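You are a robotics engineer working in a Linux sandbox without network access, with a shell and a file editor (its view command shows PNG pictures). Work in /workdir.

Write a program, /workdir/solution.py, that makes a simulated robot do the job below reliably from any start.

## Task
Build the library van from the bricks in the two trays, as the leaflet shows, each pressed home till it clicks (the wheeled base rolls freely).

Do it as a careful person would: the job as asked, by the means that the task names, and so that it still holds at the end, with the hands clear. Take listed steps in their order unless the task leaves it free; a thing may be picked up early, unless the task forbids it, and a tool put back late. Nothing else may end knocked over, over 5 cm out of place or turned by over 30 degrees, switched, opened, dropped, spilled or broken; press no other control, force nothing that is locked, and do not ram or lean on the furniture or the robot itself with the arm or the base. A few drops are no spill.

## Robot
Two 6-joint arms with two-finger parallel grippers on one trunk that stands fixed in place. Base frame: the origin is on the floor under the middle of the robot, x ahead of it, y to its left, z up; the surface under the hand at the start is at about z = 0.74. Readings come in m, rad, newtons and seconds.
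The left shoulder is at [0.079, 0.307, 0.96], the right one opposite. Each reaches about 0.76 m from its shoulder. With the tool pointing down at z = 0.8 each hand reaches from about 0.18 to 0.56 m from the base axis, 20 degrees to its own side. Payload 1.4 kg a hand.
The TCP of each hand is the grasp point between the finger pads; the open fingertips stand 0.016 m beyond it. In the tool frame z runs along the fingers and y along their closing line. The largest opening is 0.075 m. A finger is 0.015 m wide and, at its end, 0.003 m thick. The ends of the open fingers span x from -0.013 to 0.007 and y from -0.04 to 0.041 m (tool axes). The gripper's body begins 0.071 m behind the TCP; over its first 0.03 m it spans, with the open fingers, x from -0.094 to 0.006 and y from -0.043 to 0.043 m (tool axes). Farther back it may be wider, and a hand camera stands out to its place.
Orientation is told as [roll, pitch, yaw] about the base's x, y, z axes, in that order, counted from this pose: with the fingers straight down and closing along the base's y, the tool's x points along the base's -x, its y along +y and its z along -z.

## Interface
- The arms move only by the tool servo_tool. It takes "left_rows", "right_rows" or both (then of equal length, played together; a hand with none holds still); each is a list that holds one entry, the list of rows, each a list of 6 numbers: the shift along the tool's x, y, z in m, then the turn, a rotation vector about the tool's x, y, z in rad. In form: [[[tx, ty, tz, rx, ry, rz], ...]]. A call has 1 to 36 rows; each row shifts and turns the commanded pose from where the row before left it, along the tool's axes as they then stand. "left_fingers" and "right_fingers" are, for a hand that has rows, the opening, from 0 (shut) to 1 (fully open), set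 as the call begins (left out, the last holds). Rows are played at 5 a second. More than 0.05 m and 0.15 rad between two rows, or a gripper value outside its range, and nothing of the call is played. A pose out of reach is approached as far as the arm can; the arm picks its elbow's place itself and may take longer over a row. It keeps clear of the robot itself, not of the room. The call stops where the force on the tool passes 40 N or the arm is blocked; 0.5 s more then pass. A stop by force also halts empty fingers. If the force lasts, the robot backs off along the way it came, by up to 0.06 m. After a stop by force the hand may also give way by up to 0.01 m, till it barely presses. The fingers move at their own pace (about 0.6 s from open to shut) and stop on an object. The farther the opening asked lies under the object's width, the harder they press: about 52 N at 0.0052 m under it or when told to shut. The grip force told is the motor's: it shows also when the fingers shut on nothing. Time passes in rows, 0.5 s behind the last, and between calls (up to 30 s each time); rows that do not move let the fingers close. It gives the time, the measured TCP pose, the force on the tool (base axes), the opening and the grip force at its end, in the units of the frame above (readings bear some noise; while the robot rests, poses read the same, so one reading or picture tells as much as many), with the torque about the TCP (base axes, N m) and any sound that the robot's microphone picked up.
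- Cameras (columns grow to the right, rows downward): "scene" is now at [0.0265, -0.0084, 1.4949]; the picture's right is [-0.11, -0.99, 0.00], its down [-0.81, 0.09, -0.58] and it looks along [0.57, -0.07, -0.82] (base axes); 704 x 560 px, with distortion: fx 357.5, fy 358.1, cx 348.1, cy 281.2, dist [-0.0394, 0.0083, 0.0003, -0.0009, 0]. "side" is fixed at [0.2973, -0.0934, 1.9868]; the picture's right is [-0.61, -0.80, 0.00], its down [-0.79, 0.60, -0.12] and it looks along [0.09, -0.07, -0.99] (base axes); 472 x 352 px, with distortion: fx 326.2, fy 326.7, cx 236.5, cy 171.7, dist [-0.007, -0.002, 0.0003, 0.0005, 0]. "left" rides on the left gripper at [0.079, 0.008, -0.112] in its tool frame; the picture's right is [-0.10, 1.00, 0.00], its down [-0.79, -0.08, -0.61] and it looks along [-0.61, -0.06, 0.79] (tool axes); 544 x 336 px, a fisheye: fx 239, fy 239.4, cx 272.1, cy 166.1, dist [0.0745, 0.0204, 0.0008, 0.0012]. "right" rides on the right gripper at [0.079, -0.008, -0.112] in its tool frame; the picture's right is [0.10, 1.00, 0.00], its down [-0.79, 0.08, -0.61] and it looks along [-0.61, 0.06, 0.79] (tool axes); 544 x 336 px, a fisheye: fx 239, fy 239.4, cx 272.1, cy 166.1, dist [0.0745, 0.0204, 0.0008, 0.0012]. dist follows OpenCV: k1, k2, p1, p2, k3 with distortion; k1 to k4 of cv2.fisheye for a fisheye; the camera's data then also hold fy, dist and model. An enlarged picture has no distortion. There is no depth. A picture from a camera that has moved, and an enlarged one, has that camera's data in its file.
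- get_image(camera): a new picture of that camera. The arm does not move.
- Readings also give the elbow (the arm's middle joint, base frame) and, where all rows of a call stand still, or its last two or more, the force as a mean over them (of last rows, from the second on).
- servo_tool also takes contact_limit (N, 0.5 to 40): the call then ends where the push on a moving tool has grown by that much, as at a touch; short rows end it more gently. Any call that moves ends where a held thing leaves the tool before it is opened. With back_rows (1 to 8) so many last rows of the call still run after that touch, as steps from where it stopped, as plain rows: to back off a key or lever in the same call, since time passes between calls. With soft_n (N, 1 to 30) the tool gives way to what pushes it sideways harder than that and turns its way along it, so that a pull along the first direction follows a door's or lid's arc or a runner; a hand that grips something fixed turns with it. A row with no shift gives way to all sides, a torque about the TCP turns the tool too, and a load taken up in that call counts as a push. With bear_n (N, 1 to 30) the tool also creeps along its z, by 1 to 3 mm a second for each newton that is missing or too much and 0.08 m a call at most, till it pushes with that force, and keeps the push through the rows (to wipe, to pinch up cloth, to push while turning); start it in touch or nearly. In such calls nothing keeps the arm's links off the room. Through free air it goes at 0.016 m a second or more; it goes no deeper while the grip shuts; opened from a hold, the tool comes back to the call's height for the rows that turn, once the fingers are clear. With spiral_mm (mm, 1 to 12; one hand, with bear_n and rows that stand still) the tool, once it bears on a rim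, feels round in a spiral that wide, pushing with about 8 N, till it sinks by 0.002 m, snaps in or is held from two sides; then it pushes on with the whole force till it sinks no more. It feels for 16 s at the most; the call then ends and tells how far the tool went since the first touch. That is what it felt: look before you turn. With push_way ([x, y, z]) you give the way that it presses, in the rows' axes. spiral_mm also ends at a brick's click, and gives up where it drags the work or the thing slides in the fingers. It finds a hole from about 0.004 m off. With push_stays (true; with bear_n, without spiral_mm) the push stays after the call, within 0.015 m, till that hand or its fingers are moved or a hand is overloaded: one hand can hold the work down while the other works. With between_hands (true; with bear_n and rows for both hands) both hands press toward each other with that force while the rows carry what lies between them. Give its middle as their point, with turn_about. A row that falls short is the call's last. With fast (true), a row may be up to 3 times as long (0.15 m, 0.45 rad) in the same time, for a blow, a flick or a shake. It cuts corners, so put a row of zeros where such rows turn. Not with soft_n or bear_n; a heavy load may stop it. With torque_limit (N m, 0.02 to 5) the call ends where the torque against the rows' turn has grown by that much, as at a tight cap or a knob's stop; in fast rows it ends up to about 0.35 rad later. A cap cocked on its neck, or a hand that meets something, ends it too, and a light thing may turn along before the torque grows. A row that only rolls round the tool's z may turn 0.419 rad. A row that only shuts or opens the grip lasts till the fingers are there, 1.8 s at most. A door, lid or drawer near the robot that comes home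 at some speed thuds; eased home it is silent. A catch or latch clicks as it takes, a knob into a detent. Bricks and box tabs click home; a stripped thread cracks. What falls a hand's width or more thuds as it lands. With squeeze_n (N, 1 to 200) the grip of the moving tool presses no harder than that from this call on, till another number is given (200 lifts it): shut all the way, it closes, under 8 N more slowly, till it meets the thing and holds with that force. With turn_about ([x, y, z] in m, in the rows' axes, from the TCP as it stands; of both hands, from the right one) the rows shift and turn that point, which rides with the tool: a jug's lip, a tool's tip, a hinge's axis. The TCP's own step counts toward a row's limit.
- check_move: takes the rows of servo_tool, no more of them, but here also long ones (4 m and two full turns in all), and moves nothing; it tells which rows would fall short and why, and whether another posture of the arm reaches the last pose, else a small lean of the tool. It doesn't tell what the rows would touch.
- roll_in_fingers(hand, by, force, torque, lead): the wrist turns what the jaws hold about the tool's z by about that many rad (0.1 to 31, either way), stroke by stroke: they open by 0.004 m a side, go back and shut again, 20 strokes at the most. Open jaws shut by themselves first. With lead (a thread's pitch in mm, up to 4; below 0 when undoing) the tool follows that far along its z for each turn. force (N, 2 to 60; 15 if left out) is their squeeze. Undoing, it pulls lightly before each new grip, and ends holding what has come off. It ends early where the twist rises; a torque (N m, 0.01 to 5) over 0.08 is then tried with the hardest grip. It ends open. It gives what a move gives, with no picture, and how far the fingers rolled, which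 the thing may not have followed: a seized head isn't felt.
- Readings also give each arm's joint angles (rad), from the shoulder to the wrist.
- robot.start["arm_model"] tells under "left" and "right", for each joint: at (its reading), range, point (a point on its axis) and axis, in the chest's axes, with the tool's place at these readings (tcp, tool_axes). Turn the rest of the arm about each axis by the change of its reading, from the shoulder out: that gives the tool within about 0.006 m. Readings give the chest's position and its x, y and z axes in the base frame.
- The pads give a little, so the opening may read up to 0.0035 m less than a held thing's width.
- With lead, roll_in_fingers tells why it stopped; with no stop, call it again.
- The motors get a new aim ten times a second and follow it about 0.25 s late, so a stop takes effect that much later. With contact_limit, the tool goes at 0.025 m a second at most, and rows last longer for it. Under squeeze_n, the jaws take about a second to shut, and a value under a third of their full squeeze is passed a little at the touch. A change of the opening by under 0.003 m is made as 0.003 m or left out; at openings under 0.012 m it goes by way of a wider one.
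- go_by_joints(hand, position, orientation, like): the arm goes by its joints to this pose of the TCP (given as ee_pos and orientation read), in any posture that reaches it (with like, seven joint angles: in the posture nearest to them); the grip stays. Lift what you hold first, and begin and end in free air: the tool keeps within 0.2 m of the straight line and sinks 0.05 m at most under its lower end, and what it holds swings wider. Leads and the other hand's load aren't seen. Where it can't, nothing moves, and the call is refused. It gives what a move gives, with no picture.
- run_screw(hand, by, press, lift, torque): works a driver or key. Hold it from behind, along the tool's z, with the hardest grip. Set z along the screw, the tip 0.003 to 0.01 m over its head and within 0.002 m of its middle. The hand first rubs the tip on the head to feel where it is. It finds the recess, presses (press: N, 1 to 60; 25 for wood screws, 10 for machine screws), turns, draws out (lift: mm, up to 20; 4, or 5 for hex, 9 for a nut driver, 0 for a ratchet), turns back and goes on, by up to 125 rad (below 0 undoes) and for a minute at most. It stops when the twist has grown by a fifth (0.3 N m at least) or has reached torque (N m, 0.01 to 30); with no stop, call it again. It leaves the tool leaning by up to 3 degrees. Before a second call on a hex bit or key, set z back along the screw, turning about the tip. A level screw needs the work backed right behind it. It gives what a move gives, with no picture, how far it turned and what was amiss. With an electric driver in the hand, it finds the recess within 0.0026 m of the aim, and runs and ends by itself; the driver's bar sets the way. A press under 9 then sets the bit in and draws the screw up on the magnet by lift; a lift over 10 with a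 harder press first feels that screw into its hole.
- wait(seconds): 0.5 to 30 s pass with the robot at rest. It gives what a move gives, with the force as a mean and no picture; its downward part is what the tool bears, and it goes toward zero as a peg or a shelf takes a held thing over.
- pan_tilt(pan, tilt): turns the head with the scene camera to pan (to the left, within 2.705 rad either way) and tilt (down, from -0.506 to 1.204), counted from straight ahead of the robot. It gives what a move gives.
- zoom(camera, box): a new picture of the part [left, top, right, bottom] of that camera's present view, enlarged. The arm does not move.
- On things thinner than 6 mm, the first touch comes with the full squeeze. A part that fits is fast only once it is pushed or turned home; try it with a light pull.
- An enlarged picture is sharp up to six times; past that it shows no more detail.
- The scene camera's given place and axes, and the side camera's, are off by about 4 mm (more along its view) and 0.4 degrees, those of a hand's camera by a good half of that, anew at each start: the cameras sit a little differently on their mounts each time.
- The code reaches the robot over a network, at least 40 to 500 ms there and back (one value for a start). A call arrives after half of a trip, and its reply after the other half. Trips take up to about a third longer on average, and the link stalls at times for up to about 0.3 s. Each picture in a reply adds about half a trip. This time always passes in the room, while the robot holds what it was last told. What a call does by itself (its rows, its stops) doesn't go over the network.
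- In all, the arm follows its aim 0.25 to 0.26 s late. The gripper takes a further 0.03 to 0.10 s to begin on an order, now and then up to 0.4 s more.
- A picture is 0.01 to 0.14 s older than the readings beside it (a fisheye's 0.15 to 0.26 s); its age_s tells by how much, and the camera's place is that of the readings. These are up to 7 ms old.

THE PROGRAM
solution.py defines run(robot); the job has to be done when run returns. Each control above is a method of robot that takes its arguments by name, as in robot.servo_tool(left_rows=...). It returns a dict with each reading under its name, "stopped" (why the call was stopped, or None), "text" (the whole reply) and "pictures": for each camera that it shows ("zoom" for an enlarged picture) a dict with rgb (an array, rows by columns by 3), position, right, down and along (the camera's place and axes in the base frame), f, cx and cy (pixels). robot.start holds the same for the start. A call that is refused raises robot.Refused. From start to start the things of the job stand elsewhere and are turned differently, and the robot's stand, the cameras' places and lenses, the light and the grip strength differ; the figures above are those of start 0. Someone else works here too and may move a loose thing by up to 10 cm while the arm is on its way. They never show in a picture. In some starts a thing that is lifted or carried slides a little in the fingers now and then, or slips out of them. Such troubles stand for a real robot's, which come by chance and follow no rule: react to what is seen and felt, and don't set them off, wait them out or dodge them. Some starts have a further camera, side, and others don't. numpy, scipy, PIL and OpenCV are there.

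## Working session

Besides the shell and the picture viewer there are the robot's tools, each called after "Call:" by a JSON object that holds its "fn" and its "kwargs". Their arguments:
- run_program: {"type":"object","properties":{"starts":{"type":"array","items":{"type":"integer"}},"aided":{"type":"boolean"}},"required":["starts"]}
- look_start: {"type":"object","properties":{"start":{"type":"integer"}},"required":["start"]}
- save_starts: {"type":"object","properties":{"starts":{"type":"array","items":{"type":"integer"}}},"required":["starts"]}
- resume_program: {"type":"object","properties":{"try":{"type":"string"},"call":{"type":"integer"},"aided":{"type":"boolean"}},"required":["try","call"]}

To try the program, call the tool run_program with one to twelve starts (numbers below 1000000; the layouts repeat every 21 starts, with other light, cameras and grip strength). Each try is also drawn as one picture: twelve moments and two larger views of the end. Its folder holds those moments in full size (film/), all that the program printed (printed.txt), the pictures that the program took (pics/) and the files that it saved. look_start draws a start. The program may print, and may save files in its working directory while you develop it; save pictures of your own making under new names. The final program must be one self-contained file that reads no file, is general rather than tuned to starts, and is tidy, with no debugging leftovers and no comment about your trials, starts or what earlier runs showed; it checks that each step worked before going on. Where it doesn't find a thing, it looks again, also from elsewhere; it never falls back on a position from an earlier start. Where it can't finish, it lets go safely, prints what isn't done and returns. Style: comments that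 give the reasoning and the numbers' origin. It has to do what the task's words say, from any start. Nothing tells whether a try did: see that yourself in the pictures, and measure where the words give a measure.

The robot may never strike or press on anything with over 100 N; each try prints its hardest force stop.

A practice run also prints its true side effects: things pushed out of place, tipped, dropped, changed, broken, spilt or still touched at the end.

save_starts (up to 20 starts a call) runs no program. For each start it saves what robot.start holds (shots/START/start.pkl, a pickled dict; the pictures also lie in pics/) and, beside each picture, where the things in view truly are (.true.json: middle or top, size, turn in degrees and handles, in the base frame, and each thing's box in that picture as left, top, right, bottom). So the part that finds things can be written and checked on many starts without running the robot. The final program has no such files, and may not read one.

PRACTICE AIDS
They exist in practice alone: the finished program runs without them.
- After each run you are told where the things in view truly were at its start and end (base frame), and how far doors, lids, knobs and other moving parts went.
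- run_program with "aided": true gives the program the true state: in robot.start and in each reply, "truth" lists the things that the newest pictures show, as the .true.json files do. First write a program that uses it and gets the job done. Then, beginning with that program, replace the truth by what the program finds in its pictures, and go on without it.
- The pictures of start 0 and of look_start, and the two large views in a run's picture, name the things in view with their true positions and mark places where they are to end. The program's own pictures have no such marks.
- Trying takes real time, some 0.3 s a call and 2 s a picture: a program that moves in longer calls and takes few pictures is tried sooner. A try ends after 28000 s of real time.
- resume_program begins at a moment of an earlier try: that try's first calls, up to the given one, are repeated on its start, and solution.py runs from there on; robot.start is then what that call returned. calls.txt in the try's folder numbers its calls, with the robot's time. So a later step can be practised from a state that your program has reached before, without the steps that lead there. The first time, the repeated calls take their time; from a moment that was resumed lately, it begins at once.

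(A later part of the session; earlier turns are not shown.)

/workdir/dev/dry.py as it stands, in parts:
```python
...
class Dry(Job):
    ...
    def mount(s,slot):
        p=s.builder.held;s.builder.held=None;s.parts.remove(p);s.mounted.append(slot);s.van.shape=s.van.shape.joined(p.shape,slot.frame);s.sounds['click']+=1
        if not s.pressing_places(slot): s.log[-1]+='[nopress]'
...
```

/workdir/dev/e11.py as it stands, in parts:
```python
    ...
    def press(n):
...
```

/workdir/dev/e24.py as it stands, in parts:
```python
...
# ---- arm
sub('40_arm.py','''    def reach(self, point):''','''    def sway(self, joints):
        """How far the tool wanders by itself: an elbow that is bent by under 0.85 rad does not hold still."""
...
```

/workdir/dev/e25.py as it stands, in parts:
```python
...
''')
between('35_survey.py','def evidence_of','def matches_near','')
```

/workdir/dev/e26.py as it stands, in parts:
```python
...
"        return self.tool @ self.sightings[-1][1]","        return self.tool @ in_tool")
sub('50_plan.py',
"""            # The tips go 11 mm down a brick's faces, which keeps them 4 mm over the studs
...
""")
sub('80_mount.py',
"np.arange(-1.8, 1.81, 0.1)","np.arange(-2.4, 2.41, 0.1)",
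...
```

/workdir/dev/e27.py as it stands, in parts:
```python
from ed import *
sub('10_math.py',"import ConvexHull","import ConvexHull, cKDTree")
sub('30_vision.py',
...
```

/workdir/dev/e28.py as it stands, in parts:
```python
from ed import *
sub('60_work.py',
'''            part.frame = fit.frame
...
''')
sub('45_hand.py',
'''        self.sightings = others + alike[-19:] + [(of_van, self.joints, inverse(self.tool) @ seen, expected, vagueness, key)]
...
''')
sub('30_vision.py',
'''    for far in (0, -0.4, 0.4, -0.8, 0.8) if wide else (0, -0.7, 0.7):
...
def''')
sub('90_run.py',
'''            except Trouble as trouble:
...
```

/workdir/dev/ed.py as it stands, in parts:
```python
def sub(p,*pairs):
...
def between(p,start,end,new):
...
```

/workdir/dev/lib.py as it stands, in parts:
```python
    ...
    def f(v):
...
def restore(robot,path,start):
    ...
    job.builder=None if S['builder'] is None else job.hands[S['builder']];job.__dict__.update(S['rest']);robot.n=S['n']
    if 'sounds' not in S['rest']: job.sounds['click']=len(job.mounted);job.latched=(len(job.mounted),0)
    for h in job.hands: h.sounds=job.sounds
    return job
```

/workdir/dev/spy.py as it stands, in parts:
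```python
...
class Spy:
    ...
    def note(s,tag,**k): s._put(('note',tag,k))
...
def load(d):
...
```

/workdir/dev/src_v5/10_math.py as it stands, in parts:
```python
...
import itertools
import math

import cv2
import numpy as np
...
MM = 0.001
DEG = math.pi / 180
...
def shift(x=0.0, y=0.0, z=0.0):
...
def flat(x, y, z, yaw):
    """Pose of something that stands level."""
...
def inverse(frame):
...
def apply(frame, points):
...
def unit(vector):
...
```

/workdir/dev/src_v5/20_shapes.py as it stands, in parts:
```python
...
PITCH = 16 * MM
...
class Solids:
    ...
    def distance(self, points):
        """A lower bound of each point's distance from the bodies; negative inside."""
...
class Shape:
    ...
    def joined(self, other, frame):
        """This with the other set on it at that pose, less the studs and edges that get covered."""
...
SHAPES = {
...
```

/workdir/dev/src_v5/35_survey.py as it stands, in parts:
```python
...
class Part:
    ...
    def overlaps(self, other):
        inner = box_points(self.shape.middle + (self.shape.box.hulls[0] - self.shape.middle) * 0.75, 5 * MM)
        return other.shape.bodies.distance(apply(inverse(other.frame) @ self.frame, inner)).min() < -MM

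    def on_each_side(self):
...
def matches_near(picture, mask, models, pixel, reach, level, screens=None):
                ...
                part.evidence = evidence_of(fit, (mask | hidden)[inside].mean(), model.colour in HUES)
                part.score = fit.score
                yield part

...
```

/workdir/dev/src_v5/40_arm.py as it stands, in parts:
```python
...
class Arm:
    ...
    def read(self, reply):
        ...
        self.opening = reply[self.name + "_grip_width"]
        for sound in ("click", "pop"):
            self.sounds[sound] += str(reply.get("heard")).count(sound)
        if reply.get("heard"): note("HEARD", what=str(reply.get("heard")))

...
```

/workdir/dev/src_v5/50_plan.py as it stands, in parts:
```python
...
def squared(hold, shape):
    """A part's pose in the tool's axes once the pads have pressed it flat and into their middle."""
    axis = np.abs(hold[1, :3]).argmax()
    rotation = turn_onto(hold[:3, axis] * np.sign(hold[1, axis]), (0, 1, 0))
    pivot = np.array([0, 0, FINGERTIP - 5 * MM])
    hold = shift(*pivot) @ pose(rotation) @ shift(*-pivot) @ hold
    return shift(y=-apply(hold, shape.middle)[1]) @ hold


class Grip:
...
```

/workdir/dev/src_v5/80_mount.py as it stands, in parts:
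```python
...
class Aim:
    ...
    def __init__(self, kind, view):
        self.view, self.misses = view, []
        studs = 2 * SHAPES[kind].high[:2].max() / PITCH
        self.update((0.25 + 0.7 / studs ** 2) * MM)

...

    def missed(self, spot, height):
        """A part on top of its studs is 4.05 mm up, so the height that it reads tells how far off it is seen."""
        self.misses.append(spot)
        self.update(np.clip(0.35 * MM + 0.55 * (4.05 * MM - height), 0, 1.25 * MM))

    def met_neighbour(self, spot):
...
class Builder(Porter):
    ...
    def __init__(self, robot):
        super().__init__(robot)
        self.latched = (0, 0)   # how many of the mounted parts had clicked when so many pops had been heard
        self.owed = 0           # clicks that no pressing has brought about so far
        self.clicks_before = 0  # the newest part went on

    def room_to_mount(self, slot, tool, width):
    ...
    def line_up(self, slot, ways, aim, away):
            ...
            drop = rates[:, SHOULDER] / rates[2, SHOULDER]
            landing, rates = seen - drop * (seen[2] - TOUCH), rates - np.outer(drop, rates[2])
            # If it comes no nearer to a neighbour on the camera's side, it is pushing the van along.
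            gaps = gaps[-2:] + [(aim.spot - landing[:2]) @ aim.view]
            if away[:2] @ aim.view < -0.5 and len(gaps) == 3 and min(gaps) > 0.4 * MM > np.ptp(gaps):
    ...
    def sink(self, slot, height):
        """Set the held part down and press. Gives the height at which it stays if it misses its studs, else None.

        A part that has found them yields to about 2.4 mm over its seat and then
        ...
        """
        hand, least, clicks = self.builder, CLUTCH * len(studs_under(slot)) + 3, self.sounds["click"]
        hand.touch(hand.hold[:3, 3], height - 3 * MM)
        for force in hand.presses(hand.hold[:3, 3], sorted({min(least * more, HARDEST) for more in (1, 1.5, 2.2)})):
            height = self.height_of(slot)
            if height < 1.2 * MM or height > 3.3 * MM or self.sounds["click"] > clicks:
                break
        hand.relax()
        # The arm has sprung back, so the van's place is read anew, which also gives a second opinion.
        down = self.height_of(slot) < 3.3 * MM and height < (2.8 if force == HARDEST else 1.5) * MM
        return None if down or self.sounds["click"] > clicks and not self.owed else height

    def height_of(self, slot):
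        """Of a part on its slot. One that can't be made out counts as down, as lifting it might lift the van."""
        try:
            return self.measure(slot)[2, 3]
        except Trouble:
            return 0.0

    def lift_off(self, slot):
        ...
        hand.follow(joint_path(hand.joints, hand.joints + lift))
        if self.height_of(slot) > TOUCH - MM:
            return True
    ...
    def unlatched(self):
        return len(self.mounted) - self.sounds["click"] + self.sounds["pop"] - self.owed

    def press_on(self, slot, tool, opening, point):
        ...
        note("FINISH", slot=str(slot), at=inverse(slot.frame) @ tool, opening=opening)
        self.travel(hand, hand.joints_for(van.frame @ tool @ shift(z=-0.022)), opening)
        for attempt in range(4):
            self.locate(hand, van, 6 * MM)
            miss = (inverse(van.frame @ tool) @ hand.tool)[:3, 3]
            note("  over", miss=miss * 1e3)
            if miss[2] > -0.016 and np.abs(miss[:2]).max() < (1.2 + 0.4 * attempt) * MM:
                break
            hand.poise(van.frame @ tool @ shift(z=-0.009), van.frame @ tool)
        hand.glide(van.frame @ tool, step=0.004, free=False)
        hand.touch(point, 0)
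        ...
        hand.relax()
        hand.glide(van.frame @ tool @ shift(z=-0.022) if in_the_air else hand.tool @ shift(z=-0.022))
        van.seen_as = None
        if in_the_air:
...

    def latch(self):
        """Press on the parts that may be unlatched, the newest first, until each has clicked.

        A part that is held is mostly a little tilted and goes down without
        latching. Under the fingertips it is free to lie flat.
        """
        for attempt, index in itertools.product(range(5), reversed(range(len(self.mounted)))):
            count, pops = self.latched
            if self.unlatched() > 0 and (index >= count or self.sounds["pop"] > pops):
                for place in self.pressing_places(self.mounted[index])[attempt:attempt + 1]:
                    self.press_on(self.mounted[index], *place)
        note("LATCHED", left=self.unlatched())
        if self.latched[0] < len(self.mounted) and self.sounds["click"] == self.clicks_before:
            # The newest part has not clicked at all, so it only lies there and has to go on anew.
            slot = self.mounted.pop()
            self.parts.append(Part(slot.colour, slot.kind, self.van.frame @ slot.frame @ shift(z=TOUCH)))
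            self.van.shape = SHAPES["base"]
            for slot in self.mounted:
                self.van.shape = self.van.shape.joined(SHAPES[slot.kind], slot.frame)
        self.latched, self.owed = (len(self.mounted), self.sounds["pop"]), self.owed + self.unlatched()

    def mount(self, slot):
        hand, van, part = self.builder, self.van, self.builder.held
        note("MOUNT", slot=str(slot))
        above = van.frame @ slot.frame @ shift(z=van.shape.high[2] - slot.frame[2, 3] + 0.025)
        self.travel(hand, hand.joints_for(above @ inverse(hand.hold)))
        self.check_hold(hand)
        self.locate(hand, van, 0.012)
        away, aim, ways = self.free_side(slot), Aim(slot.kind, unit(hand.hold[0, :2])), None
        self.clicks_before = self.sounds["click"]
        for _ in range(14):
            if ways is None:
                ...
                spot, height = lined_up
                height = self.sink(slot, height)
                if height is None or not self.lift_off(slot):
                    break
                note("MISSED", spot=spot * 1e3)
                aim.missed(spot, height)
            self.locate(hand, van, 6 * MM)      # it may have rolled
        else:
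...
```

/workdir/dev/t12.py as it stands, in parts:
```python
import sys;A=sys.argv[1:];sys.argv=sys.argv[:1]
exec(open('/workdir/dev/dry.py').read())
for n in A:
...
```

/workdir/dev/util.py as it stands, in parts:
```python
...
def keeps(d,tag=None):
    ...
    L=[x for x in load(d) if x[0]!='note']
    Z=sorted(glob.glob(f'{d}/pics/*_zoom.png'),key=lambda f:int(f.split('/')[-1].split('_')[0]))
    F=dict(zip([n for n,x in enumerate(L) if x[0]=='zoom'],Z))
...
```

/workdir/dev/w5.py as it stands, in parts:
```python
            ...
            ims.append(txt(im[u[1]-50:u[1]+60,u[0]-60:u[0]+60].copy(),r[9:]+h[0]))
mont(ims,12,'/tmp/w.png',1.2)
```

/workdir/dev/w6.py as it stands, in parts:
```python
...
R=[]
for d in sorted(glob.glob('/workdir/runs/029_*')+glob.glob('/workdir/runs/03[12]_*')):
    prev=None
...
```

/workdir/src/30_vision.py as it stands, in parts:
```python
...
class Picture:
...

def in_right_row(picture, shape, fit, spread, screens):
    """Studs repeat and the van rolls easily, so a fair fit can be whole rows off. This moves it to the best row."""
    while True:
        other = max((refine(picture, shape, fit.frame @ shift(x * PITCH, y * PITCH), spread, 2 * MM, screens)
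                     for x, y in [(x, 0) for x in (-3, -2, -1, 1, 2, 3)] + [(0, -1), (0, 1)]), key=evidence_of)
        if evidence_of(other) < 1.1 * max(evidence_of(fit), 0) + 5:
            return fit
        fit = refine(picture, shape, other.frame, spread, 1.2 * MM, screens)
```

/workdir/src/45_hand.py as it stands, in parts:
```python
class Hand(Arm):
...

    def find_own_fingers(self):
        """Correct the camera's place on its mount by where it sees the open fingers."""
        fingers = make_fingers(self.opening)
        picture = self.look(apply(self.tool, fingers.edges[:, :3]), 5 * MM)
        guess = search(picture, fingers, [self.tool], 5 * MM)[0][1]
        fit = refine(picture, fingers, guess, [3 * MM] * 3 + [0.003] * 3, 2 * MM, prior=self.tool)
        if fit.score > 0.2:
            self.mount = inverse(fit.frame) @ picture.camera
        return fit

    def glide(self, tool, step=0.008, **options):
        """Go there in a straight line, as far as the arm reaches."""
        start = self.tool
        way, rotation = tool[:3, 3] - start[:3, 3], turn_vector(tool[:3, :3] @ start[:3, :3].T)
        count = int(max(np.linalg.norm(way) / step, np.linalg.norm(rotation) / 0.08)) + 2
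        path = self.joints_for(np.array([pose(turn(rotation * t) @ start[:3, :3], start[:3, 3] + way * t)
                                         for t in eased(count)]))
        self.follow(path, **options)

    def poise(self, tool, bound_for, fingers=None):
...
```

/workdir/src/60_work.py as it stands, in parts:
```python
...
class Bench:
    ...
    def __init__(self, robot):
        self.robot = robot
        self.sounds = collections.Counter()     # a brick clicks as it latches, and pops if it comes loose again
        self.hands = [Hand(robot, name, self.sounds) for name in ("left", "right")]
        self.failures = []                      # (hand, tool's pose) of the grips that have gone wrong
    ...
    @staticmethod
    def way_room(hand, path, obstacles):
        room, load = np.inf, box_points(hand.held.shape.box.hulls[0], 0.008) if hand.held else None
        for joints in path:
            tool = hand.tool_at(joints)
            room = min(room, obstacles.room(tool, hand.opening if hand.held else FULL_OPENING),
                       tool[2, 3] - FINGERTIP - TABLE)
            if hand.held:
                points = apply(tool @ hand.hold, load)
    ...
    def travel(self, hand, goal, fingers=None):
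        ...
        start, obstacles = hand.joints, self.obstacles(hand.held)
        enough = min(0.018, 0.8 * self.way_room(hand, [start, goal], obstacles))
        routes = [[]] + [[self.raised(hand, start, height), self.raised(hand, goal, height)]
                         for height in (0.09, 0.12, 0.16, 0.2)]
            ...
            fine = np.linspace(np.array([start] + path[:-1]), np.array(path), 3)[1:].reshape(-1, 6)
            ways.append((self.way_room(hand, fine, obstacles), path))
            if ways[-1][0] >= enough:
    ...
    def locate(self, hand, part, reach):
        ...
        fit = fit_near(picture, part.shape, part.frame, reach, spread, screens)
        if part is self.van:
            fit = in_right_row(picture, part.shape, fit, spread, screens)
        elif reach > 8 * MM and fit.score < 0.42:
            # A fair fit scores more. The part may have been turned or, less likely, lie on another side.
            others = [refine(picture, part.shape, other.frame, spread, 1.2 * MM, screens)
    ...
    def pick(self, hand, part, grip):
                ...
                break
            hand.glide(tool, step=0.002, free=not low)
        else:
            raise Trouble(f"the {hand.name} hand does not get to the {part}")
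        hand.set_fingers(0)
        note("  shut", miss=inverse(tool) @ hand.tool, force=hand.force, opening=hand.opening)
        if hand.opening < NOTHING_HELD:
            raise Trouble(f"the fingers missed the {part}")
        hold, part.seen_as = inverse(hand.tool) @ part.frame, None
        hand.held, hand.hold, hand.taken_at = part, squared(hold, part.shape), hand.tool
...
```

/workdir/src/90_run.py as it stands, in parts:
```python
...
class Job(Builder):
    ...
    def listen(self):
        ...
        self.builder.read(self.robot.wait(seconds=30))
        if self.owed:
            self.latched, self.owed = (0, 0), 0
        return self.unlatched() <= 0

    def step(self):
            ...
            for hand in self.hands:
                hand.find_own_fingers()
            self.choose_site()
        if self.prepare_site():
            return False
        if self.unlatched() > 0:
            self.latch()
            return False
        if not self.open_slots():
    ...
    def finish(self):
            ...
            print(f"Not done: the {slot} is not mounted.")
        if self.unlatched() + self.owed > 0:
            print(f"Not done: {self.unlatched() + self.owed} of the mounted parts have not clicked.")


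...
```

```bash
cd /workdir && rm -rf dev/src_v6 && cp -r src dev/src_v6 && cat > dev/e29.py <<'EOF'
from ed import *
# --- overlaps
sub('35_survey.py','''        return other.shape.bodies.distance(apply(inverse(other.frame) @ self.frame, inner)).min() < -MM
''','''        space = other.shape.bodies if other.kind == "base" else other.shape.box     # with a window's opening
        return space.distance(apply(inverse(other.frame) @ self.frame, inner)).min() < -MM
''','''                part.score = fit.score
''','')
# --- rows
between('30_vision.py','def in_right_row',None,'''def in_right_row(picture, shape, fit, spread, screens):
    """Studs repeat, so a fair fit can be whole rows off. This moves it to the best row."""
    rows, columns = np.minimum(np.rint(shape.high[:2] / PITCH - 0.1), (3, 1))
    steps = [(x, 0) for x in range(-3, 4) if 0 < abs(x) <= rows] + [(0, y) for y in (-1, 1) if columns]
    while steps:
        other = max((refine(picture, shape, fit.frame @ shift(x * PITCH, y * PITCH), spread, 2 * MM, screens)
                     for x, y in steps), key=evidence_of)
        if evidence_of(other) < 1.1 * max(evidence_of(fit), 0) + 5:
            break
        fit = refine(picture, shape, other.frame, spread, 1.2 * MM, screens)
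    return fit
''')
sub('60_work.py','''        if part is self.van:
            fit = in_right_row(picture, part.shape, fit, spread, screens)
        elif reach > 8 * MM and fit.score < 0.42:
''','''        if part is self.van or reach > 8 * MM:      # the van may have rolled at any time
            fit = in_right_row(picture, part.shape, fit, spread, screens)
        if part is not self.van and reach > 8 * MM and fit.score < 0.42:
''',
'''        self.sounds = collections.Counter()     # a brick clicks as it latches, and pops if it comes loose again
''','''        self.sounds = []                        # a brick clicks as it latches, and pops if it comes loose again
''',
'''    def way_room(hand, path, obstacles):
''','''    def way_room(hand, path, openings, obstacles):
''',
'''            room = min(room, obstacles.room(tool, hand.opening if hand.held else FULL_OPENING),
                       tool[2, 3] - FINGERTIP - TABLE)
''','''            room = min(room, tool[2, 3] - FINGERTIP - TABLE, *(obstacles.room(tool, opening) for opening in openings))
''',
'''        enough = min(0.018, 0.8 * self.way_room(hand, [start, goal], obstacles))
''','''        openings = [hand.opening] + [fingers] * (fingers is not None and abs(fingers - hand.opening) > 5 * MM)
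        enough = min(0.018, 0.8 * self.way_room(hand, [start, goal], openings, obstacles))
''',
'self.way_room(hand, fine, obstacles)','self.way_room(hand, fine, openings, obstacles)',
'''                break
            hand.glide(tool, step=0.002, free=not low)
''','''                break
            if miss[2] < -6 * MM and np.linalg.norm(hand.force) > 10:
                raise Trouble(f"the fingers have met something on their way to the {part}")
            hand.glide(tool, step=0.002, free=not low)
''',
'''        if hand.opening < NOTHING_HELD:
            raise Trouble(f"the fingers missed the {part}")
''','''        width = np.ptp(part.shape.bodies.hulls[0], axis=0)[np.abs(grip.tool[:3, 1]).argmax()]
        if not width - 6 * MM < hand.opening < grip.width + 6 * MM:
            raise Trouble(f"the fingers have not shut on the {part}")
''')
# --- squared
sub('50_plan.py','''    """A part's pose in the tool's axes once the pads have pressed it flat and into their middle."""
    axis = np.abs(hold[1, :3]).argmax()
''','''    """A part's pose in the tool's axes once the pads have pressed it flat and into their middle.

    Their lever is too short to tip a part that is four studs wide.
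    """
    axis = np.abs(hold[1, :3]).argmax()
    if axis < 2 and shape.high[axis] > 1.75 * PITCH and abs(hold[1, 2]) > math.sin(6 * DEG):
        return hold
''')
# --- sounds
sub('10_math.py','import math\n','import math\nimport re\n')
sub('40_arm.py','''        for sound in ("click", "pop"):
            self.sounds[sound] += str(reply.get("heard")).count(sound)
''','''        self.sounds += re.findall("click|pop", str(reply.get("heard")))
''')
# --- fingers
between('45_hand.py','    def find_own_fingers','    def glide','''    def find_own_fingers(self):
        """Correct the camera's place on its mount by where it sees the open fingers; False if it can't tell.

        The place is least sure along the view, which shows in how far apart the fingers look.
        """
        fingers = make_fingers(self.opening)
        picture = self.look(apply(self.tool, fingers.edges[:, :3]), 5 * MM)
        sight = unit(apply(self.tool, (0, 0, FINGERTIP)) - picture.eye)
        guesses = search(picture, fingers, [shift(*sight * far * MM) @ self.tool for far in range(-14, 15, 2)],
                         7 * MM, lying=False)
        fit = max((refine(picture, fingers, guess, [5 * MM] * 3 + [0.003] * 3, 1.5 * MM, prior=self.tool)
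                   for _, guess in guesses[:5]), key=lambda fit: fit.score)
        note("fingers", hand=self.name, score=fit.score, miss=inverse(self.tool) @ fit.frame, picture=picture,
             shapes=[(fingers, fit.frame)])
        if fit.score > 0.28:    # one finger alone scores about 0.2
            self.mount = inverse(fit.frame) @ picture.camera
        return fit.score > 0.28

''')
sub('90_run.py','''                hand.find_own_fingers()
''','''                if not hand.find_own_fingers():     # the table is a better background than the room
                    self.look_from_above(hand, (0.45, hand.link.points[0, 1]))
                    hand.find_own_fingers()
''',
'''        if self.owed:
            self.latched, self.owed = (0, 0), 0
''','',
'''        if self.unlatched() > 0:
            self.latch()
''','''        if self.sounds or self.unlatched():
            self.latch()
''',
'''        if self.unlatched() + self.owed > 0:
            print(f"Not done: {self.unlatched() + self.owed} of the mounted parts have not clicked.")
''','''        if self.unlatched() + self.loose > 0:
            print(f"Not done: {self.unlatched() + self.loose} of the mounted parts have not clicked.")
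''')
sub('80_mount.py','''        self.latched = (0, 0)   # how many of the mounted parts had clicked when so many pops had been heard
        self.owed = 0           # clicks that no pressing has brought about so far
        self.clicks_before = 0  # the newest part went on
''','''        self.checked = 0    # how many parts were on the van when the sounds were last counted off
        self.loose = 0      # parts that have popped and have not clicked again, though they were pressed
''',
'''        hand, least, clicks = self.builder, CLUTCH * len(studs_under(slot)) + 3, self.sounds["click"]
''','''        hand, least = self.builder, CLUTCH * len(studs_under(slot)) + 3
''',
'''        """Set the held part down and press. Gives the height at which it stays if it misses its studs, else None.
''','''        """Set the held part down and press. Gives the place where it stays if it misses its studs, else None.
''',
'''            height = self.height_of(slot)
            if height < 1.2 * MM or height > 3.3 * MM or self.sounds["click"] > clicks:
''','''            place = self.place_of(slot)
            if not 1.2 * MM < place[2] < 3.3 * MM or self.unlatched() < 0:
''',
'''        down = self.height_of(slot) < 3.3 * MM and height < (2.8 if force == HARDEST else 1.5) * MM
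        return None if down or self.sounds["click"] > clicks and not self.owed else height

    def height_of(self, slot):
''','''        down = self.place_of(slot)[2] < 3.3 * MM and place[2] < (2.8 if force == HARDEST else 1.5) * MM
        clicked = self.unlatched() + self.loose < 0     # and that can have been no other part
        return None if down or clicked else place

    def place_of(self, slot):
''',
'''            return self.measure(slot)[2, 3]
        except Trouble:
            return 0.0
''','''            return self.measure(slot)[:3, 3]
        except Trouble:
            return np.zeros(3)
''',
'if self.height_of(slot) > TOUCH - MM:','if self.place_of(slot)[2] > TOUCH - MM:',
'''        return len(self.mounted) - self.sounds["click"] + self.sounds["pop"] - self.owed
''','''        """How many clicks are still to come."""
        return len(self.mounted) - self.checked + self.sounds.count("pop") - self.sounds.count("click")
''',
'''        self.travel(hand, hand.joints_for(van.frame @ tool @ shift(z=-0.022)), opening)
        for attempt in range(4):
''','''        hover = van.shape.high[2] + 9 * MM + FINGERTIP - tool[2, 3]     # sideways only over all that is built
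        clear = shift(z=-hover - 0.013)
        self.travel(hand, hand.joints_for(van.frame @ tool @ clear), opening)
        for attempt in range(7):
''',
'''            if miss[2] > -0.016 and np.abs(miss[:2]).max() < (1.2 + 0.4 * attempt) * MM:
                break
            hand.poise(van.frame @ tool @ shift(z=-0.009), van.frame @ tool)
''','''            if attempt and np.abs(miss[:2]).max() < (1.2 + 0.4 * attempt) * MM:
                break
            hand.poise(van.frame @ tool @ shift(z=-hover), van.frame @ tool)
        else:
            raise Trouble(f"the fingertips do not get over the {slot}")
''',
'''        hand.glide(van.frame @ tool @ shift(z=-0.022) if in_the_air else hand.tool @ shift(z=-0.022))
''','''        hand.glide((van.frame @ tool if in_the_air else hand.tool) @ clear)
''',
'''        self.clicks_before = self.sounds["click"]
''','',
'''                height = self.sink(slot, height)
                if height is None or not self.lift_off(slot):
                    break
                note("MISSED", spot=spot * 1e3)
                aim.missed(spot, height)
''','''                place = self.sink(slot, height)
                if place is None or not self.lift_off(slot):
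                    break
                note("MISSED", spot=spot * 1e3)
                aim.missed(spot, place)
''',
'''        self.view, self.misses = view, []
''','''        self.view, self.misses = view, []
        self.drift = np.zeros(2)    # how far beyond the foreseen spot the part tends to land
''',
'''    def missed(self, spot, height):
        """A part on top of its studs is 4.05 mm up, so the height that it reads tells how far off it is seen."""
        self.misses.append(spot)
        self.update(np.clip(0.35 * MM + 0.55 * (4.05 * MM - height), 0, 1.25 * MM))
''','''    def missed(self, spot, place):
        """Take in that a part which was bound for that spot is seen to stand on its studs at this place.

        It is then 4.05 mm up, so the height that it reads tells how far off it is seen.
        """
        beyond = np.clip(place[:2] - spot, -0.4 * MM, 0.4 * MM)
        self.misses.append(spot + beyond)
        self.drift += 0.6 * beyond
        self.update(np.clip(0.35 * MM + 0.55 * (4.05 * MM - place[2]), 0, 1.25 * MM))
''',
'''rates - np.outer(drop, rates[2])
''','''rates - np.outer(drop, rates[2])
            landing[:2] += aim.drift
''')
between('80_mount.py','    def latch(self)','    def mount(self','''    def latch(self):
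        """Press on the parts that may be unlatched, the newest first, until each has clicked.

        A part that is held is mostly a little tilted and goes down without
        latching. Under the fingertips it is free to lie flat. After a pop any part
        may be the loose one. But two parts that latch at once sound as one click,
        so once a click has followed, two presses that bring no other clear a part.
        """
        for attempt, index in itertools.product(range(5), reversed(range(len(self.mounted)))):
            suspect = index >= self.checked or "pop" in (self.sounds if attempt < 2 else self.sounds[-1:])
            if suspect and self.unlatched() > 0:
                for place in self.pressing_places(self.mounted[index])[attempt:attempt + 1]:
                    self.press_on(self.mounted[index], *place)
        note("LATCHED", left=self.unlatched())
        if self.checked < len(self.mounted) and "click" not in self.sounds:
            # The newest part has not clicked at all, so it only lies there and has to go on anew.
            slot = self.mounted.pop()
            self.parts.append(Part(slot.colour, slot.kind, self.van.frame @ slot.frame @ shift(z=TOUCH)))
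            self.van.shape = SHAPES["base"]
            for slot in self.mounted:
                self.van.shape = self.van.shape.joined(SHAPES[slot.kind], slot.frame)
        if self.unlatched() < 0 or self.sounds[-1:] == ["pop"]:
            self.loose = max(0, self.loose + self.unlatched())
        self.checked = len(self.mounted)
        self.sounds.clear()

''')
EOF
cd dev && python e29.py && cd .. && grep -n "\.score\b" src/35_survey.py src/90_run.py; grep -n "owed\|latched\b\|height_of\|clicks_before" src/*.py; sed -n 150,292p src/20_shapes.py
```

```text
src/20_shapes.py:89:    """Points along an edge, each followed by the edge's direction; corners are left out."""
src/35_survey.py:216:        self.evidence = 0.0     # how clearly the picture in which it was found showed it
src/40_arm.py:131:    """One arm, driven joint by joint with the joints' friction and play allowed for."""
src/80_mount.py:215:            if not 1.2 * MM < place[2] < 3.3 * MM or self.unlatched() < 0:
src/80_mount.py:220:        clicked = self.unlatched() + self.loose < 0     # and that can have been no other part
src/80_mount.py:278:    def unlatched(self):
src/80_mount.py:283:        """Press with the fingertips, harder and harder until nothing is left unlatched."""
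src/80_mount.py:305:            if self.unlatched() <= 0 or in_the_air:
src/80_mount.py:314:        """Press on the parts that may be unlatched, the newest first, until each has clicked.
src/80_mount.py:319:        so once a click has followed, two presses that bring no other clear a part.
src/80_mount.py:323:            if suspect and self.unlatched() > 0:
src/80_mount.py:326:        note("LATCHED", left=self.unlatched())
src/80_mount.py:334:        if self.unlatched() < 0 or self.sounds[-1:] == ["pop"]:
src/80_mount.py:335:            self.loose = max(0, self.loose + self.unlatched())
src/90_run.py:112:        return self.unlatched() <= 0
src/90_run.py:124:        if self.sounds or self.unlatched():
src/90_run.py:167:        if self.unlatched() + self.loose > 0:
src/90_run.py:168:            print(f"Not done: {self.unlatched() + self.loose} of the mounted parts have not clicked.")
        return Shape(self.bodies.hulls + added.hulls, edges, studs, self.barrels + barrels)

    def rest_at(self, frame):
        """Which of the rests is nearest to this pose; 0 is upright."""
        return int(np.argmax([rest[2, :3] @ frame[2, :3] for rest in self.rests]))

    def set_on(self, height, frame):
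        """The pose raised or lowered till the lowest corner is at that height."""
        return shift(z=height - apply(frame, self.corners)[:, 2].min()) @ frame

    def settled(self, height, frame):
        """The pose, near this one, in which the shape lies flat on that level."""
        up = frame[:3, :3] @ self.rests[self.rest_at(frame)][2, :3]
        return self.set_on(height, pose(turn_onto(up, (0, 0, 1)) @ frame[:3, :3], frame[:3, 3]))

    def seen_from(self, eye):
        """The edge points, with the cylinders' outlines, that show from there."""
        edges = [self.edges] + (self.hollow if unit(eye)[2] < -0.25 else [])    # edge-on, the underside shows nothing
        for start, end, radius in self.barrels:
            side = np.cross(end - start, eye - start)
            side *= radius / (np.linalg.norm(side) + 1e-12)
            edges += [line(start + s, end + s) for s in (side, -side)]
        edges = np.vstack(edges)
        return edges[~self.solids.hide(edges[:, :3], eye)]


def stud_grid(columns, rows, height):
    return [((i - (columns - 1) / 2) * PITCH, (j - (rows - 1) / 2) * PITCH, height)
            for i in range(columns) for j in range(rows)]


def half_width(studs):
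    return studs * PITCH / 2 - SIDE_GAP


def underside(columns, rows):
    """The inner edges of the walls, and of the pins or tubes that stand between the studs' places."""
    x, y = half_width(columns) - WALL, half_width(rows) - WALL
    corners = [(-x, -y, 0), (x, -y, 0), (x, y, 0), (-x, y, 0)]
    return [line(corners[i - 1], corners[i]) for i in range(4)] + [
        ring(np.array(at), radius, count=12) for at in stud_grid(columns - 1, max(1, rows - 1), 0)
        for radius in ((PIN_RADIUS,) if rows == 1 else (TUBE_RADIUS, STUD_RADIUS))]


def make_brick(columns, rows, height):
    hull, edges = prism(rectangle(half_width(columns), 0, height), -half_width(rows), half_width(rows))
    return Shape([hull], [edges], stud_grid(columns, rows, height), (), ANY_SIDE, underside(columns, rows))


def make_slope(rows):
    half, height = half_width(2), BRICK_HEIGHT
    profile = [(-half, 0), (half, 0), (half, TOE_HEIGHT), (0, height), (-half, height)]
    hull, edges = prism(profile, -half_width(rows), half_width(rows))
    # It can't stand on its toe; upside down it lies on that and on its studs.
    sides = rests((90, 0), (-90, 0), (0, -90), (0, 138.5))
    return Shape([hull], [edges], stud_grid(2, rows, height)[:rows], (), sides, underside(2, rows))


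def make_window(columns):
    half, depth, height = half_width(columns), half_width(1), 2 * BRICK_HEIGHT
    inner, sill, lintel = half - WINDOW_POST, WINDOW_BAR, height - WINDOW_BAR
    bars = [box_corners((a, -depth, c), (b, depth, d)) for a, b, c, d in (
        (-half, half, 0, sill), (-half, half, lintel, height),
        (-half, -inner, 0, height), (inner, half, 0, height))]
    edges = [prism(profile, -depth, depth)[1]
             for profile in (rectangle(half, 0, height), rectangle(inner, sill, lintel))]
    return Shape(bars, edges, stud_grid(columns, 1, height), (), ANY_SIDE, underside(columns, 1))


def make_round():
    ends = np.array([(0, 0, 0), (0, 0, BRICK_HEIGHT)])
    hull = np.vstack([ring(end, ROUND_RADIUS, count=12)[:, :3] for end in ends])
    rims = [ring(end, ROUND_RADIUS, count=24) for end in ends]
    return Shape([hull], rims, ends[1:], [(*ends, ROUND_RADIUS)], ANY_SIDE, [ring(ends[0], STUD_RADIUS)])


def make_base():
    deck, deck_edges = prism(rectangle(half_width(8), DECK_BOTTOM, DECK_TOP), -half_width(4), half_width(4))
    keel, keel_edges = prism(rectangle(KEEL[0], KEEL[2], DECK_BOTTOM), -KEEL[1], KEEL[1])
    hulls, edges, barrels = [deck, keel], [deck_edges, keel_edges[keel_edges[:, 2] < DECK_BOTTOM - MM]], []
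    for x, side in itertools.product((-AXLE, AXLE), (-1, 1)):
        ends = np.array([(x, side * y, AXLE_HEIGHT) for y in WHEEL_FACES])
        hulls.append(np.vstack([ring(end, WHEEL_RADIUS, 1, 14)[:, :3] for end in ends]))
        edges += [ring(end, WHEEL_RADIUS, 1, 32) for end in ends] + [ring(ends[1], HUB_RADIUS, 1, 20)]
        barrels.append((*ends, WHEEL_RADIUS))
    return Shape(hulls, edges, stud_grid(8, 4, DECK_TOP), barrels)


SHAPES = {
    "base": make_base(),
    "brick 2x4": make_brick(4, 2, BRICK_HEIGHT),
    "brick 1x2": make_brick(2, 1, BRICK_HEIGHT),
    "plate 2x4": make_brick(4, 2, PLATE_HEIGHT),
    "plate 3x4": make_brick(4, 3, PLATE_HEIGHT),
    "slope 2x4": make_slope(4),
    "slope 2x2": make_slope(2),
    "window 1x2": make_window(2),
    "window 1x4": make_window(4),
    "round 1x1": make_round(),
}


def symmetries(kind):
    """The turns about its upright axis that leave a part as it is."""
    step = 15 if kind == "round 1x1" else 360 if kind.startswith("slope") else 180
    return [spin(z=angle * DEG) for angle in range(0, 360, step)]


# ---------------------------------------------------------------------------
# The leaflet
# ---------------------------------------------------------------------------

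class Slot:
    """A part's place on the base: in studs from its middle toward the front (u)
    and the left (v), in plates over the deck, and its yaw in degrees."""

    def __init__(self, colour, kind, u, v, level, yaw):
        self.colour, self.kind, self.u, self.v = colour, kind, u, v
        self.frame = flat(u * PITCH, v * PITCH, DECK_TOP + level * PLATE_HEIGHT, yaw * DEG)

    def __str__(self):
        return f"{self.colour} {self.kind} at ({self.u}, {self.v})"


# The steps as the leaflet on the table pictures them.
LEAFLET = [
    [Slot("teal", "brick 2x4", -2, v, 0, 0) for v in (-1, 1)],
    [Slot("teal", "brick 2x4", 1, 0, 0, 90), Slot("teal", "slope 2x4", 3, 0, 0, 0)],
    [Slot(colour, "brick 1x2", i - 2.5, 0, 3, 90) for i, colour in enumerate(("red", "yellow", "blue"))],
    [Slot(colour, "brick 1x2", i - 2.5, 0, 6, 90) for i, colour in enumerate(("green", "purple", "orange"))],
    [Slot("white", "window 1x2", 1, v, 3, 0) for v in (-1.5, 1.5)],
    [Slot("white", "window 1x4", u, 0, 3, 90) for u in (-3.5, 2.5)],
    [Slot("teal", "plate 2x4", -2, v, 9, 0) for v in (-1, 1)] + [Slot("white", "plate 3x4", 1.5, 0, 9, 90)],
    [Slot("yellow", "slope 2x2", -3, 0, 10, 0), Slot("yellow", "slope 2x2", -1, 0, 10, 180),
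     Slot("orange", "round 1x1", 1.5, -0.5, 10, 0)],
]


def studs_under(slot):
    """The studs that hold a part, in its own frame."""
    studs = [apply(other.frame, SHAPES[other.kind].studs) for step in LEAFLET for other in step]
    studs = apply(inverse(slot.frame), np.vstack(studs + [SHAPES["base"].studs]))
    return studs[(np.abs(studs) < (*SHAPES[slot.kind].high[:2], MM)).all(1)]
```

```bash
cd /workdir && python - <<'EOF'
s=open('dev/lib.py').read()
s=s.replace("""    if 'sounds' not in S['rest']: job.sounds['click']=len(job.mounted);job.latched=(len(job.mounted),0)
""","""    if 'checked' not in S['rest']: job.sounds=[];job.checked=len(job.mounted)
""")
open('dev/lib.py','w').write(s)
s=open('dev/dry.py').read().replace("s.sounds['click']+=1","s.checked+=1");open('dev/dry.py','w').write(s)
EOF
grep -n "SURVEY\|TROUBLE" runs/032_start103/notes.txt | cut -c1-200; ls dev/surveys | tr '\n' ' '; ls runs/032_start103/ck | tr '\n' ' '; cat dev/v5.py | head -40
```

```text
2:12 SURVEY missing=[] lying=[]
517:557 TROUBLE what=the purple brick 1x2 is not where it was
520:569 SURVEY missing=[] lying=[]
775:841 TROUBLE what=the white window 1x4 is not where it was
778:853 SURVEY missing=[] lying=[]
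923:1021 TROUBLE what=the fingertips did not bear on the white window 1x4 at (2.5, 0)
926:1033 SURVEY missing=[] lying=[]
1028:1158 TROUBLE what=the black base is not where it was
1031:1170 SURVEY missing=[] lying=[]
1048:1187 TROUBLE what=the black base is not where it was
1051:1199 SURVEY missing=[] lying=[]
1087:1242 TROUBLE what=the black base is not where it was
1090:1254 TROUBLE what=the van is not to be seen
1092:1263 TROUBLE what=the van is not to be seen
1094:1272 TROUBLE what=the van is not to be seen
0.pkl 1.pkl 2.pkl 25.pkl 3.pkl 31.pkl 32.pkl 33.pkl 35.pkl 36.pkl 37.pkl 38.pkl 39.pkl 40.pkl 5.pkl 6.pkl 7.pkl 8.pkl 0000.pkl 0031.pkl 0050.pkl 0068.pkl 0087.pkl 0129.pkl 0147.pkl 0183.pkl 0200.pkl 0254.pkl 0270.pkl 0329.pkl 0361.pkl 0378.pkl 0431.pkl 0446.pkl 0492.pkl 0508.pkl 0540.pkl 0554.pkl 0557.pkl 0623.pkl 0640.pkl 0735.pkl 0779.pkl 0837.pkl 0841.pkl 1021.pkl 1050.pkl 1158.pkl 1187.pkl 1242.pkl 1254.pkl 1263.pkl import os;os.environ["OMP_NUM_THREADS"]=os.environ["OPENBLAS_NUM_THREADS"]="1"
import sys,time,types; sys.path.insert(0,'/workdir/dev')
from util import *
cv2.setNumThreads(1)
for d in sys.argv[1:]:
    C=collections.defaultdict(list);out=[];prev=None
    for k in keeps(d):
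        if k['tag']=='locate':
            col,kind,frame,reach,rough,hulls,m=k['keep']
            if kind=='base' or k['k']['score']<.3 or reach<.008: continue
            pic=k['pic']();tones=hue_saturation_value(pic.smooth,np.percentile(pic.smooth,80))
            ins=silhouette(pic,SHAPES[kind].bodies.moved(k['frames'][0]))&~silhouette(pic,Solids(hulls[:8]))
            C[col].append(colour_mask(col,*tones,lenient=True)[ins].mean())
        elif k['tag']=='hold':
            kind,tool=k['keep'];old=k['k']['score'];miss=ts(k['k']['miss'])
            if abs(miss[:3]).max()>3 or abs(miss[3:]).max()>4 or old<.35:
                h=types.SimpleNamespace(held=Part('x',kind),tool=tool,hold=k['k']['hold'],mount=inverse(tool)@k['camera'])
                f=Bench.fit_held(h,k['pic'](),make_fingers(k['k']['opening']).solids.moved(tool));m2=ts(inverse(tool@h.hold)@f.frame)
                out.append('  %d %s %.2f %s'%(k['n'],kind,old,miss.round().astype(int))+('' if abs(m2-miss).max()<1.5 else ' -> %.2f %s'%(f.score,m2.round().astype(int))))
    print(d[-2:],' '.join('%s %.2f/%.2f'%(c[:3],min(v),np.median(v)) for c,v in C.items()),*out,sep='\n',flush=True)
```

```bash
cd /workdir && cat > dev/w7.py <<'EOF'
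import os;os.environ["OMP_NUM_THREADS"]=os.environ["OPENBLAS_NUM_THREADS"]="1"
import sys;sys.path.insert(0,'/workdir/dev')
from util import *
d='/workdir/runs/'+sys.argv[1];ck,n=int(sys.argv[2]),int(sys.argv[3])
L=[x for x in load(d) if x[0]!='note']
Z=sorted(glob.glob(f'{d}/pics/*_zoom.png'),key=lambda f:int(f.split('/')[-1].split('_')[0]))
F=dict(zip([n for n,x in enumerate(L) if x[0]=='zoom'],Z))
class R: pass
j=restore(R(),f'{d}/ck/{ck:04d}.pkl',int(d.split('start')[1]))
view=Overview(Picture(stitch([picdata(F[i]) for i in range(n-7,n+1)],j.furniture.work_space())),j.furniture)
j.parts=view.find([Part('black','base',shape=j.van.shape)]);j.parts+=view.find(j.missing())
for p in j.parts: print(p,p.middle,round(p.evidence),p.rest)
cv2.imwrite('/tmp/w.png',draw(view.picture,[(p.shape,p.frame) for p in j.parts]))
EOF
python dev/w7.py 032_start103 841 853; (timeout 500 python dev/dry.py 0 1 2 3 5 6 7 > /tmp/dry1.txt 2>&1 & timeout 500 python dev/dry.py 8 25 31 32 33 35 36 > /tmp/dry2.txt 2>&1; wait); cat /tmp/dry1.txt /tmp/dry2.txt
```

```text
black base [ 0.394 -0.149  0.786] 380 0
yellow slope 2x2 [0.57  0.114 0.758] 82 0
yellow slope 2x2 [0.486 0.284 0.758] 66 0
teal plate 2x4 [ 0.329 -0.029  0.745] 190 0
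teal plate 2x4 [0.558 0.184 0.751] 136 0
orange round 1x1 [0.577 0.392 0.752] 26 0
white plate 3x4 [0.327 0.406 0.745] 202 0
white window 1x4 [ 0.294 -0.201  0.761] 111 0
white window 1x4 [ 0.394 -0.399  0.767] 9 0
0 right [ 0.39 -0.16  0.74] 0.358 moves 36 mounted 20 47s R:blbae(3.6 r0.59)> R:tep24(2.5 r0.40)* R:tep24(2.8 r0.42)*
1 right [ 0.39 -0.16  0.74] 0.358 moves 35 mounted 20 40s L:yeb12(3.5 r0.65)> R:tep24(2.5 r0.38)* R:tep24(2.8 r0.42)*
2 left [0.36 0.06 0.74] 0.384 moves 34 mounted 20 44s L:yeb12(2.5 r0.47)* L:tep24(2.5 r0.36)* L:tep24(2.8 r0.36)*
3 right [ 0.36 -0.12  0.74] 0.350 moves 35 mounted 20 46s R:tep24(2.5 r0.40)* R:tep24(2.8 r0.40)*
5 left [0.4  0.12 0.74] 0.385 moves 34 mounted 20 38s L:tep24(2.5 r0.36)* L:tep24(2.8 r0.46)*
6 left [0.4  0.12 0.74] 0.385 moves 37 mounted 20 48s (PULL teal brick 2x4) (PULL teal brick 2x4) L:teb24(3.2 r0.61)> L:reb12(3.5 r0.63)> L:tep24(2.5 r0.39)* L:tep24(2.8 r0.33)*
7 right [ 0.37 -0.19  0.74] 0.329 moves 34 mounted 20 51s L:yeb12(3.6 r0.57)> R:tep24(2.5 r0.40)* R:tep24(2.8 r0.39)*
8 right [ 0.46  -0.27   0.746] 0.401 moves 39 mounted 20 37s R:blbae(3.2 r0.60)> L:whw14(6.7 r0.70)> R:tep24(2.5 r0.41)* L:tep24(3.6 r0.56)> R:tep24(2.8 r0.42)*
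25 right [ 0.38 -0.14  0.74] 0.358 moves 36 mounted 20 49s R:tep24(2.5 r0.38)* R:tep24(2.8 r0.40)*
31 left [0.39 0.12 0.74] 0.376 moves 38 mounted 20 41s R:teb24(2.5 r0.52)> (PULL teal slope 2x4) (PULL purple brick 1x2) L:tep24(2.5 r0.37)* L:tep24(2.8 r0.49)* L:yes22(4.0 r0.63)>
32 right [ 0.34 -0.17  0.74] 0.309 moves 35 mounted 20 64s L:blb12(3.6 r0.37)> R:tep24(2.5 r0.38)* R:tep24(2.8 r0.38)*
33 right [ 0.39 -0.12  0.74] 0.376 moves 36 mounted 20 40s R:blbae(3.6 r0.60)> R:tep24(2.5 r0.38)* R:tep24(2.8 r0.48)*
35 right [ 0.39 -0.15  0.74] 0.362 moves 37 mounted 20 52s R:tep24(2.5 r0.43)* R:tep24(2.8 r0.37)*
36 left [0.36 0.08 0.74] 0.372 moves 36 mounted 20 45s L:tep24(2.5 r0.32)* L:tep24(2.8 r0.35)*
```

View /tmp/w.png

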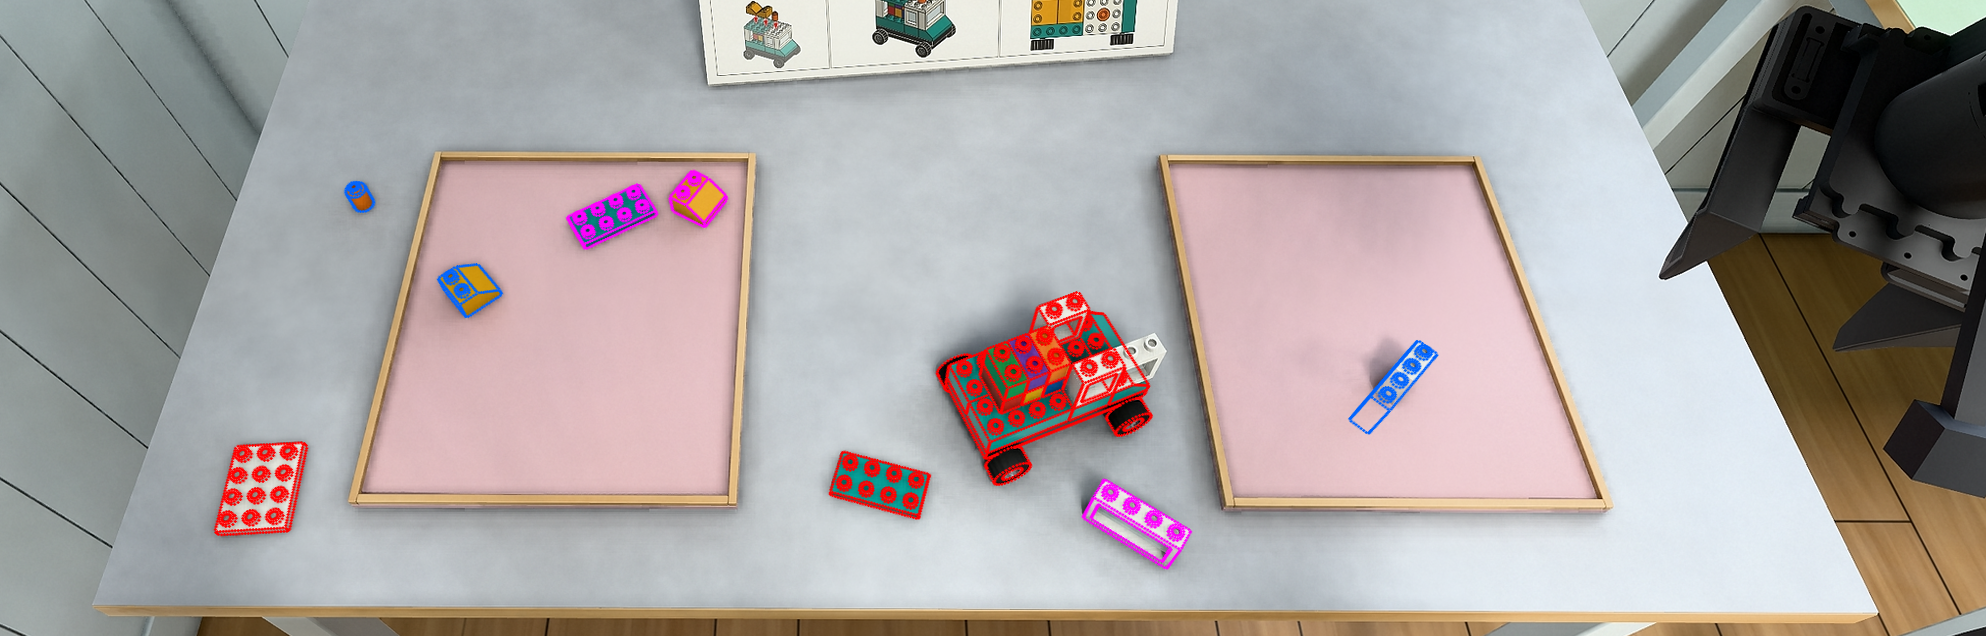

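```bash
cd /workdir && python dev/w7.py 032_start103 557 569
```

```text
black base [ 0.397 -0.154  0.786] 423 0
yellow slope 2x2 [0.57  0.114 0.758] 82 0
yellow slope 2x2 [0.486 0.284 0.758] 66 0
orange brick 1x2 [0.434 0.089 0.758] 55 0
orange round 1x1 [0.577 0.392 0.752] 26 0
purple brick 1x2 [ 0.496 -0.333  0.758] 32 0
teal plate 2x4 [ 0.329 -0.029  0.745] 190 0
teal plate 2x4 [0.558 0.184 0.751] 135 0
white plate 3x4 [0.327 0.406 0.745] 201 0
white window 1x4 [ 0.294 -0.201  0.761] 112 0
white window 1x4 [ 0.443 -0.314  0.767] 94 0
white window 1x2 [ 0.332 -0.518  0.767] 61 0
white window 1x2 [ 0.405 -0.411  0.767] 32 0
```

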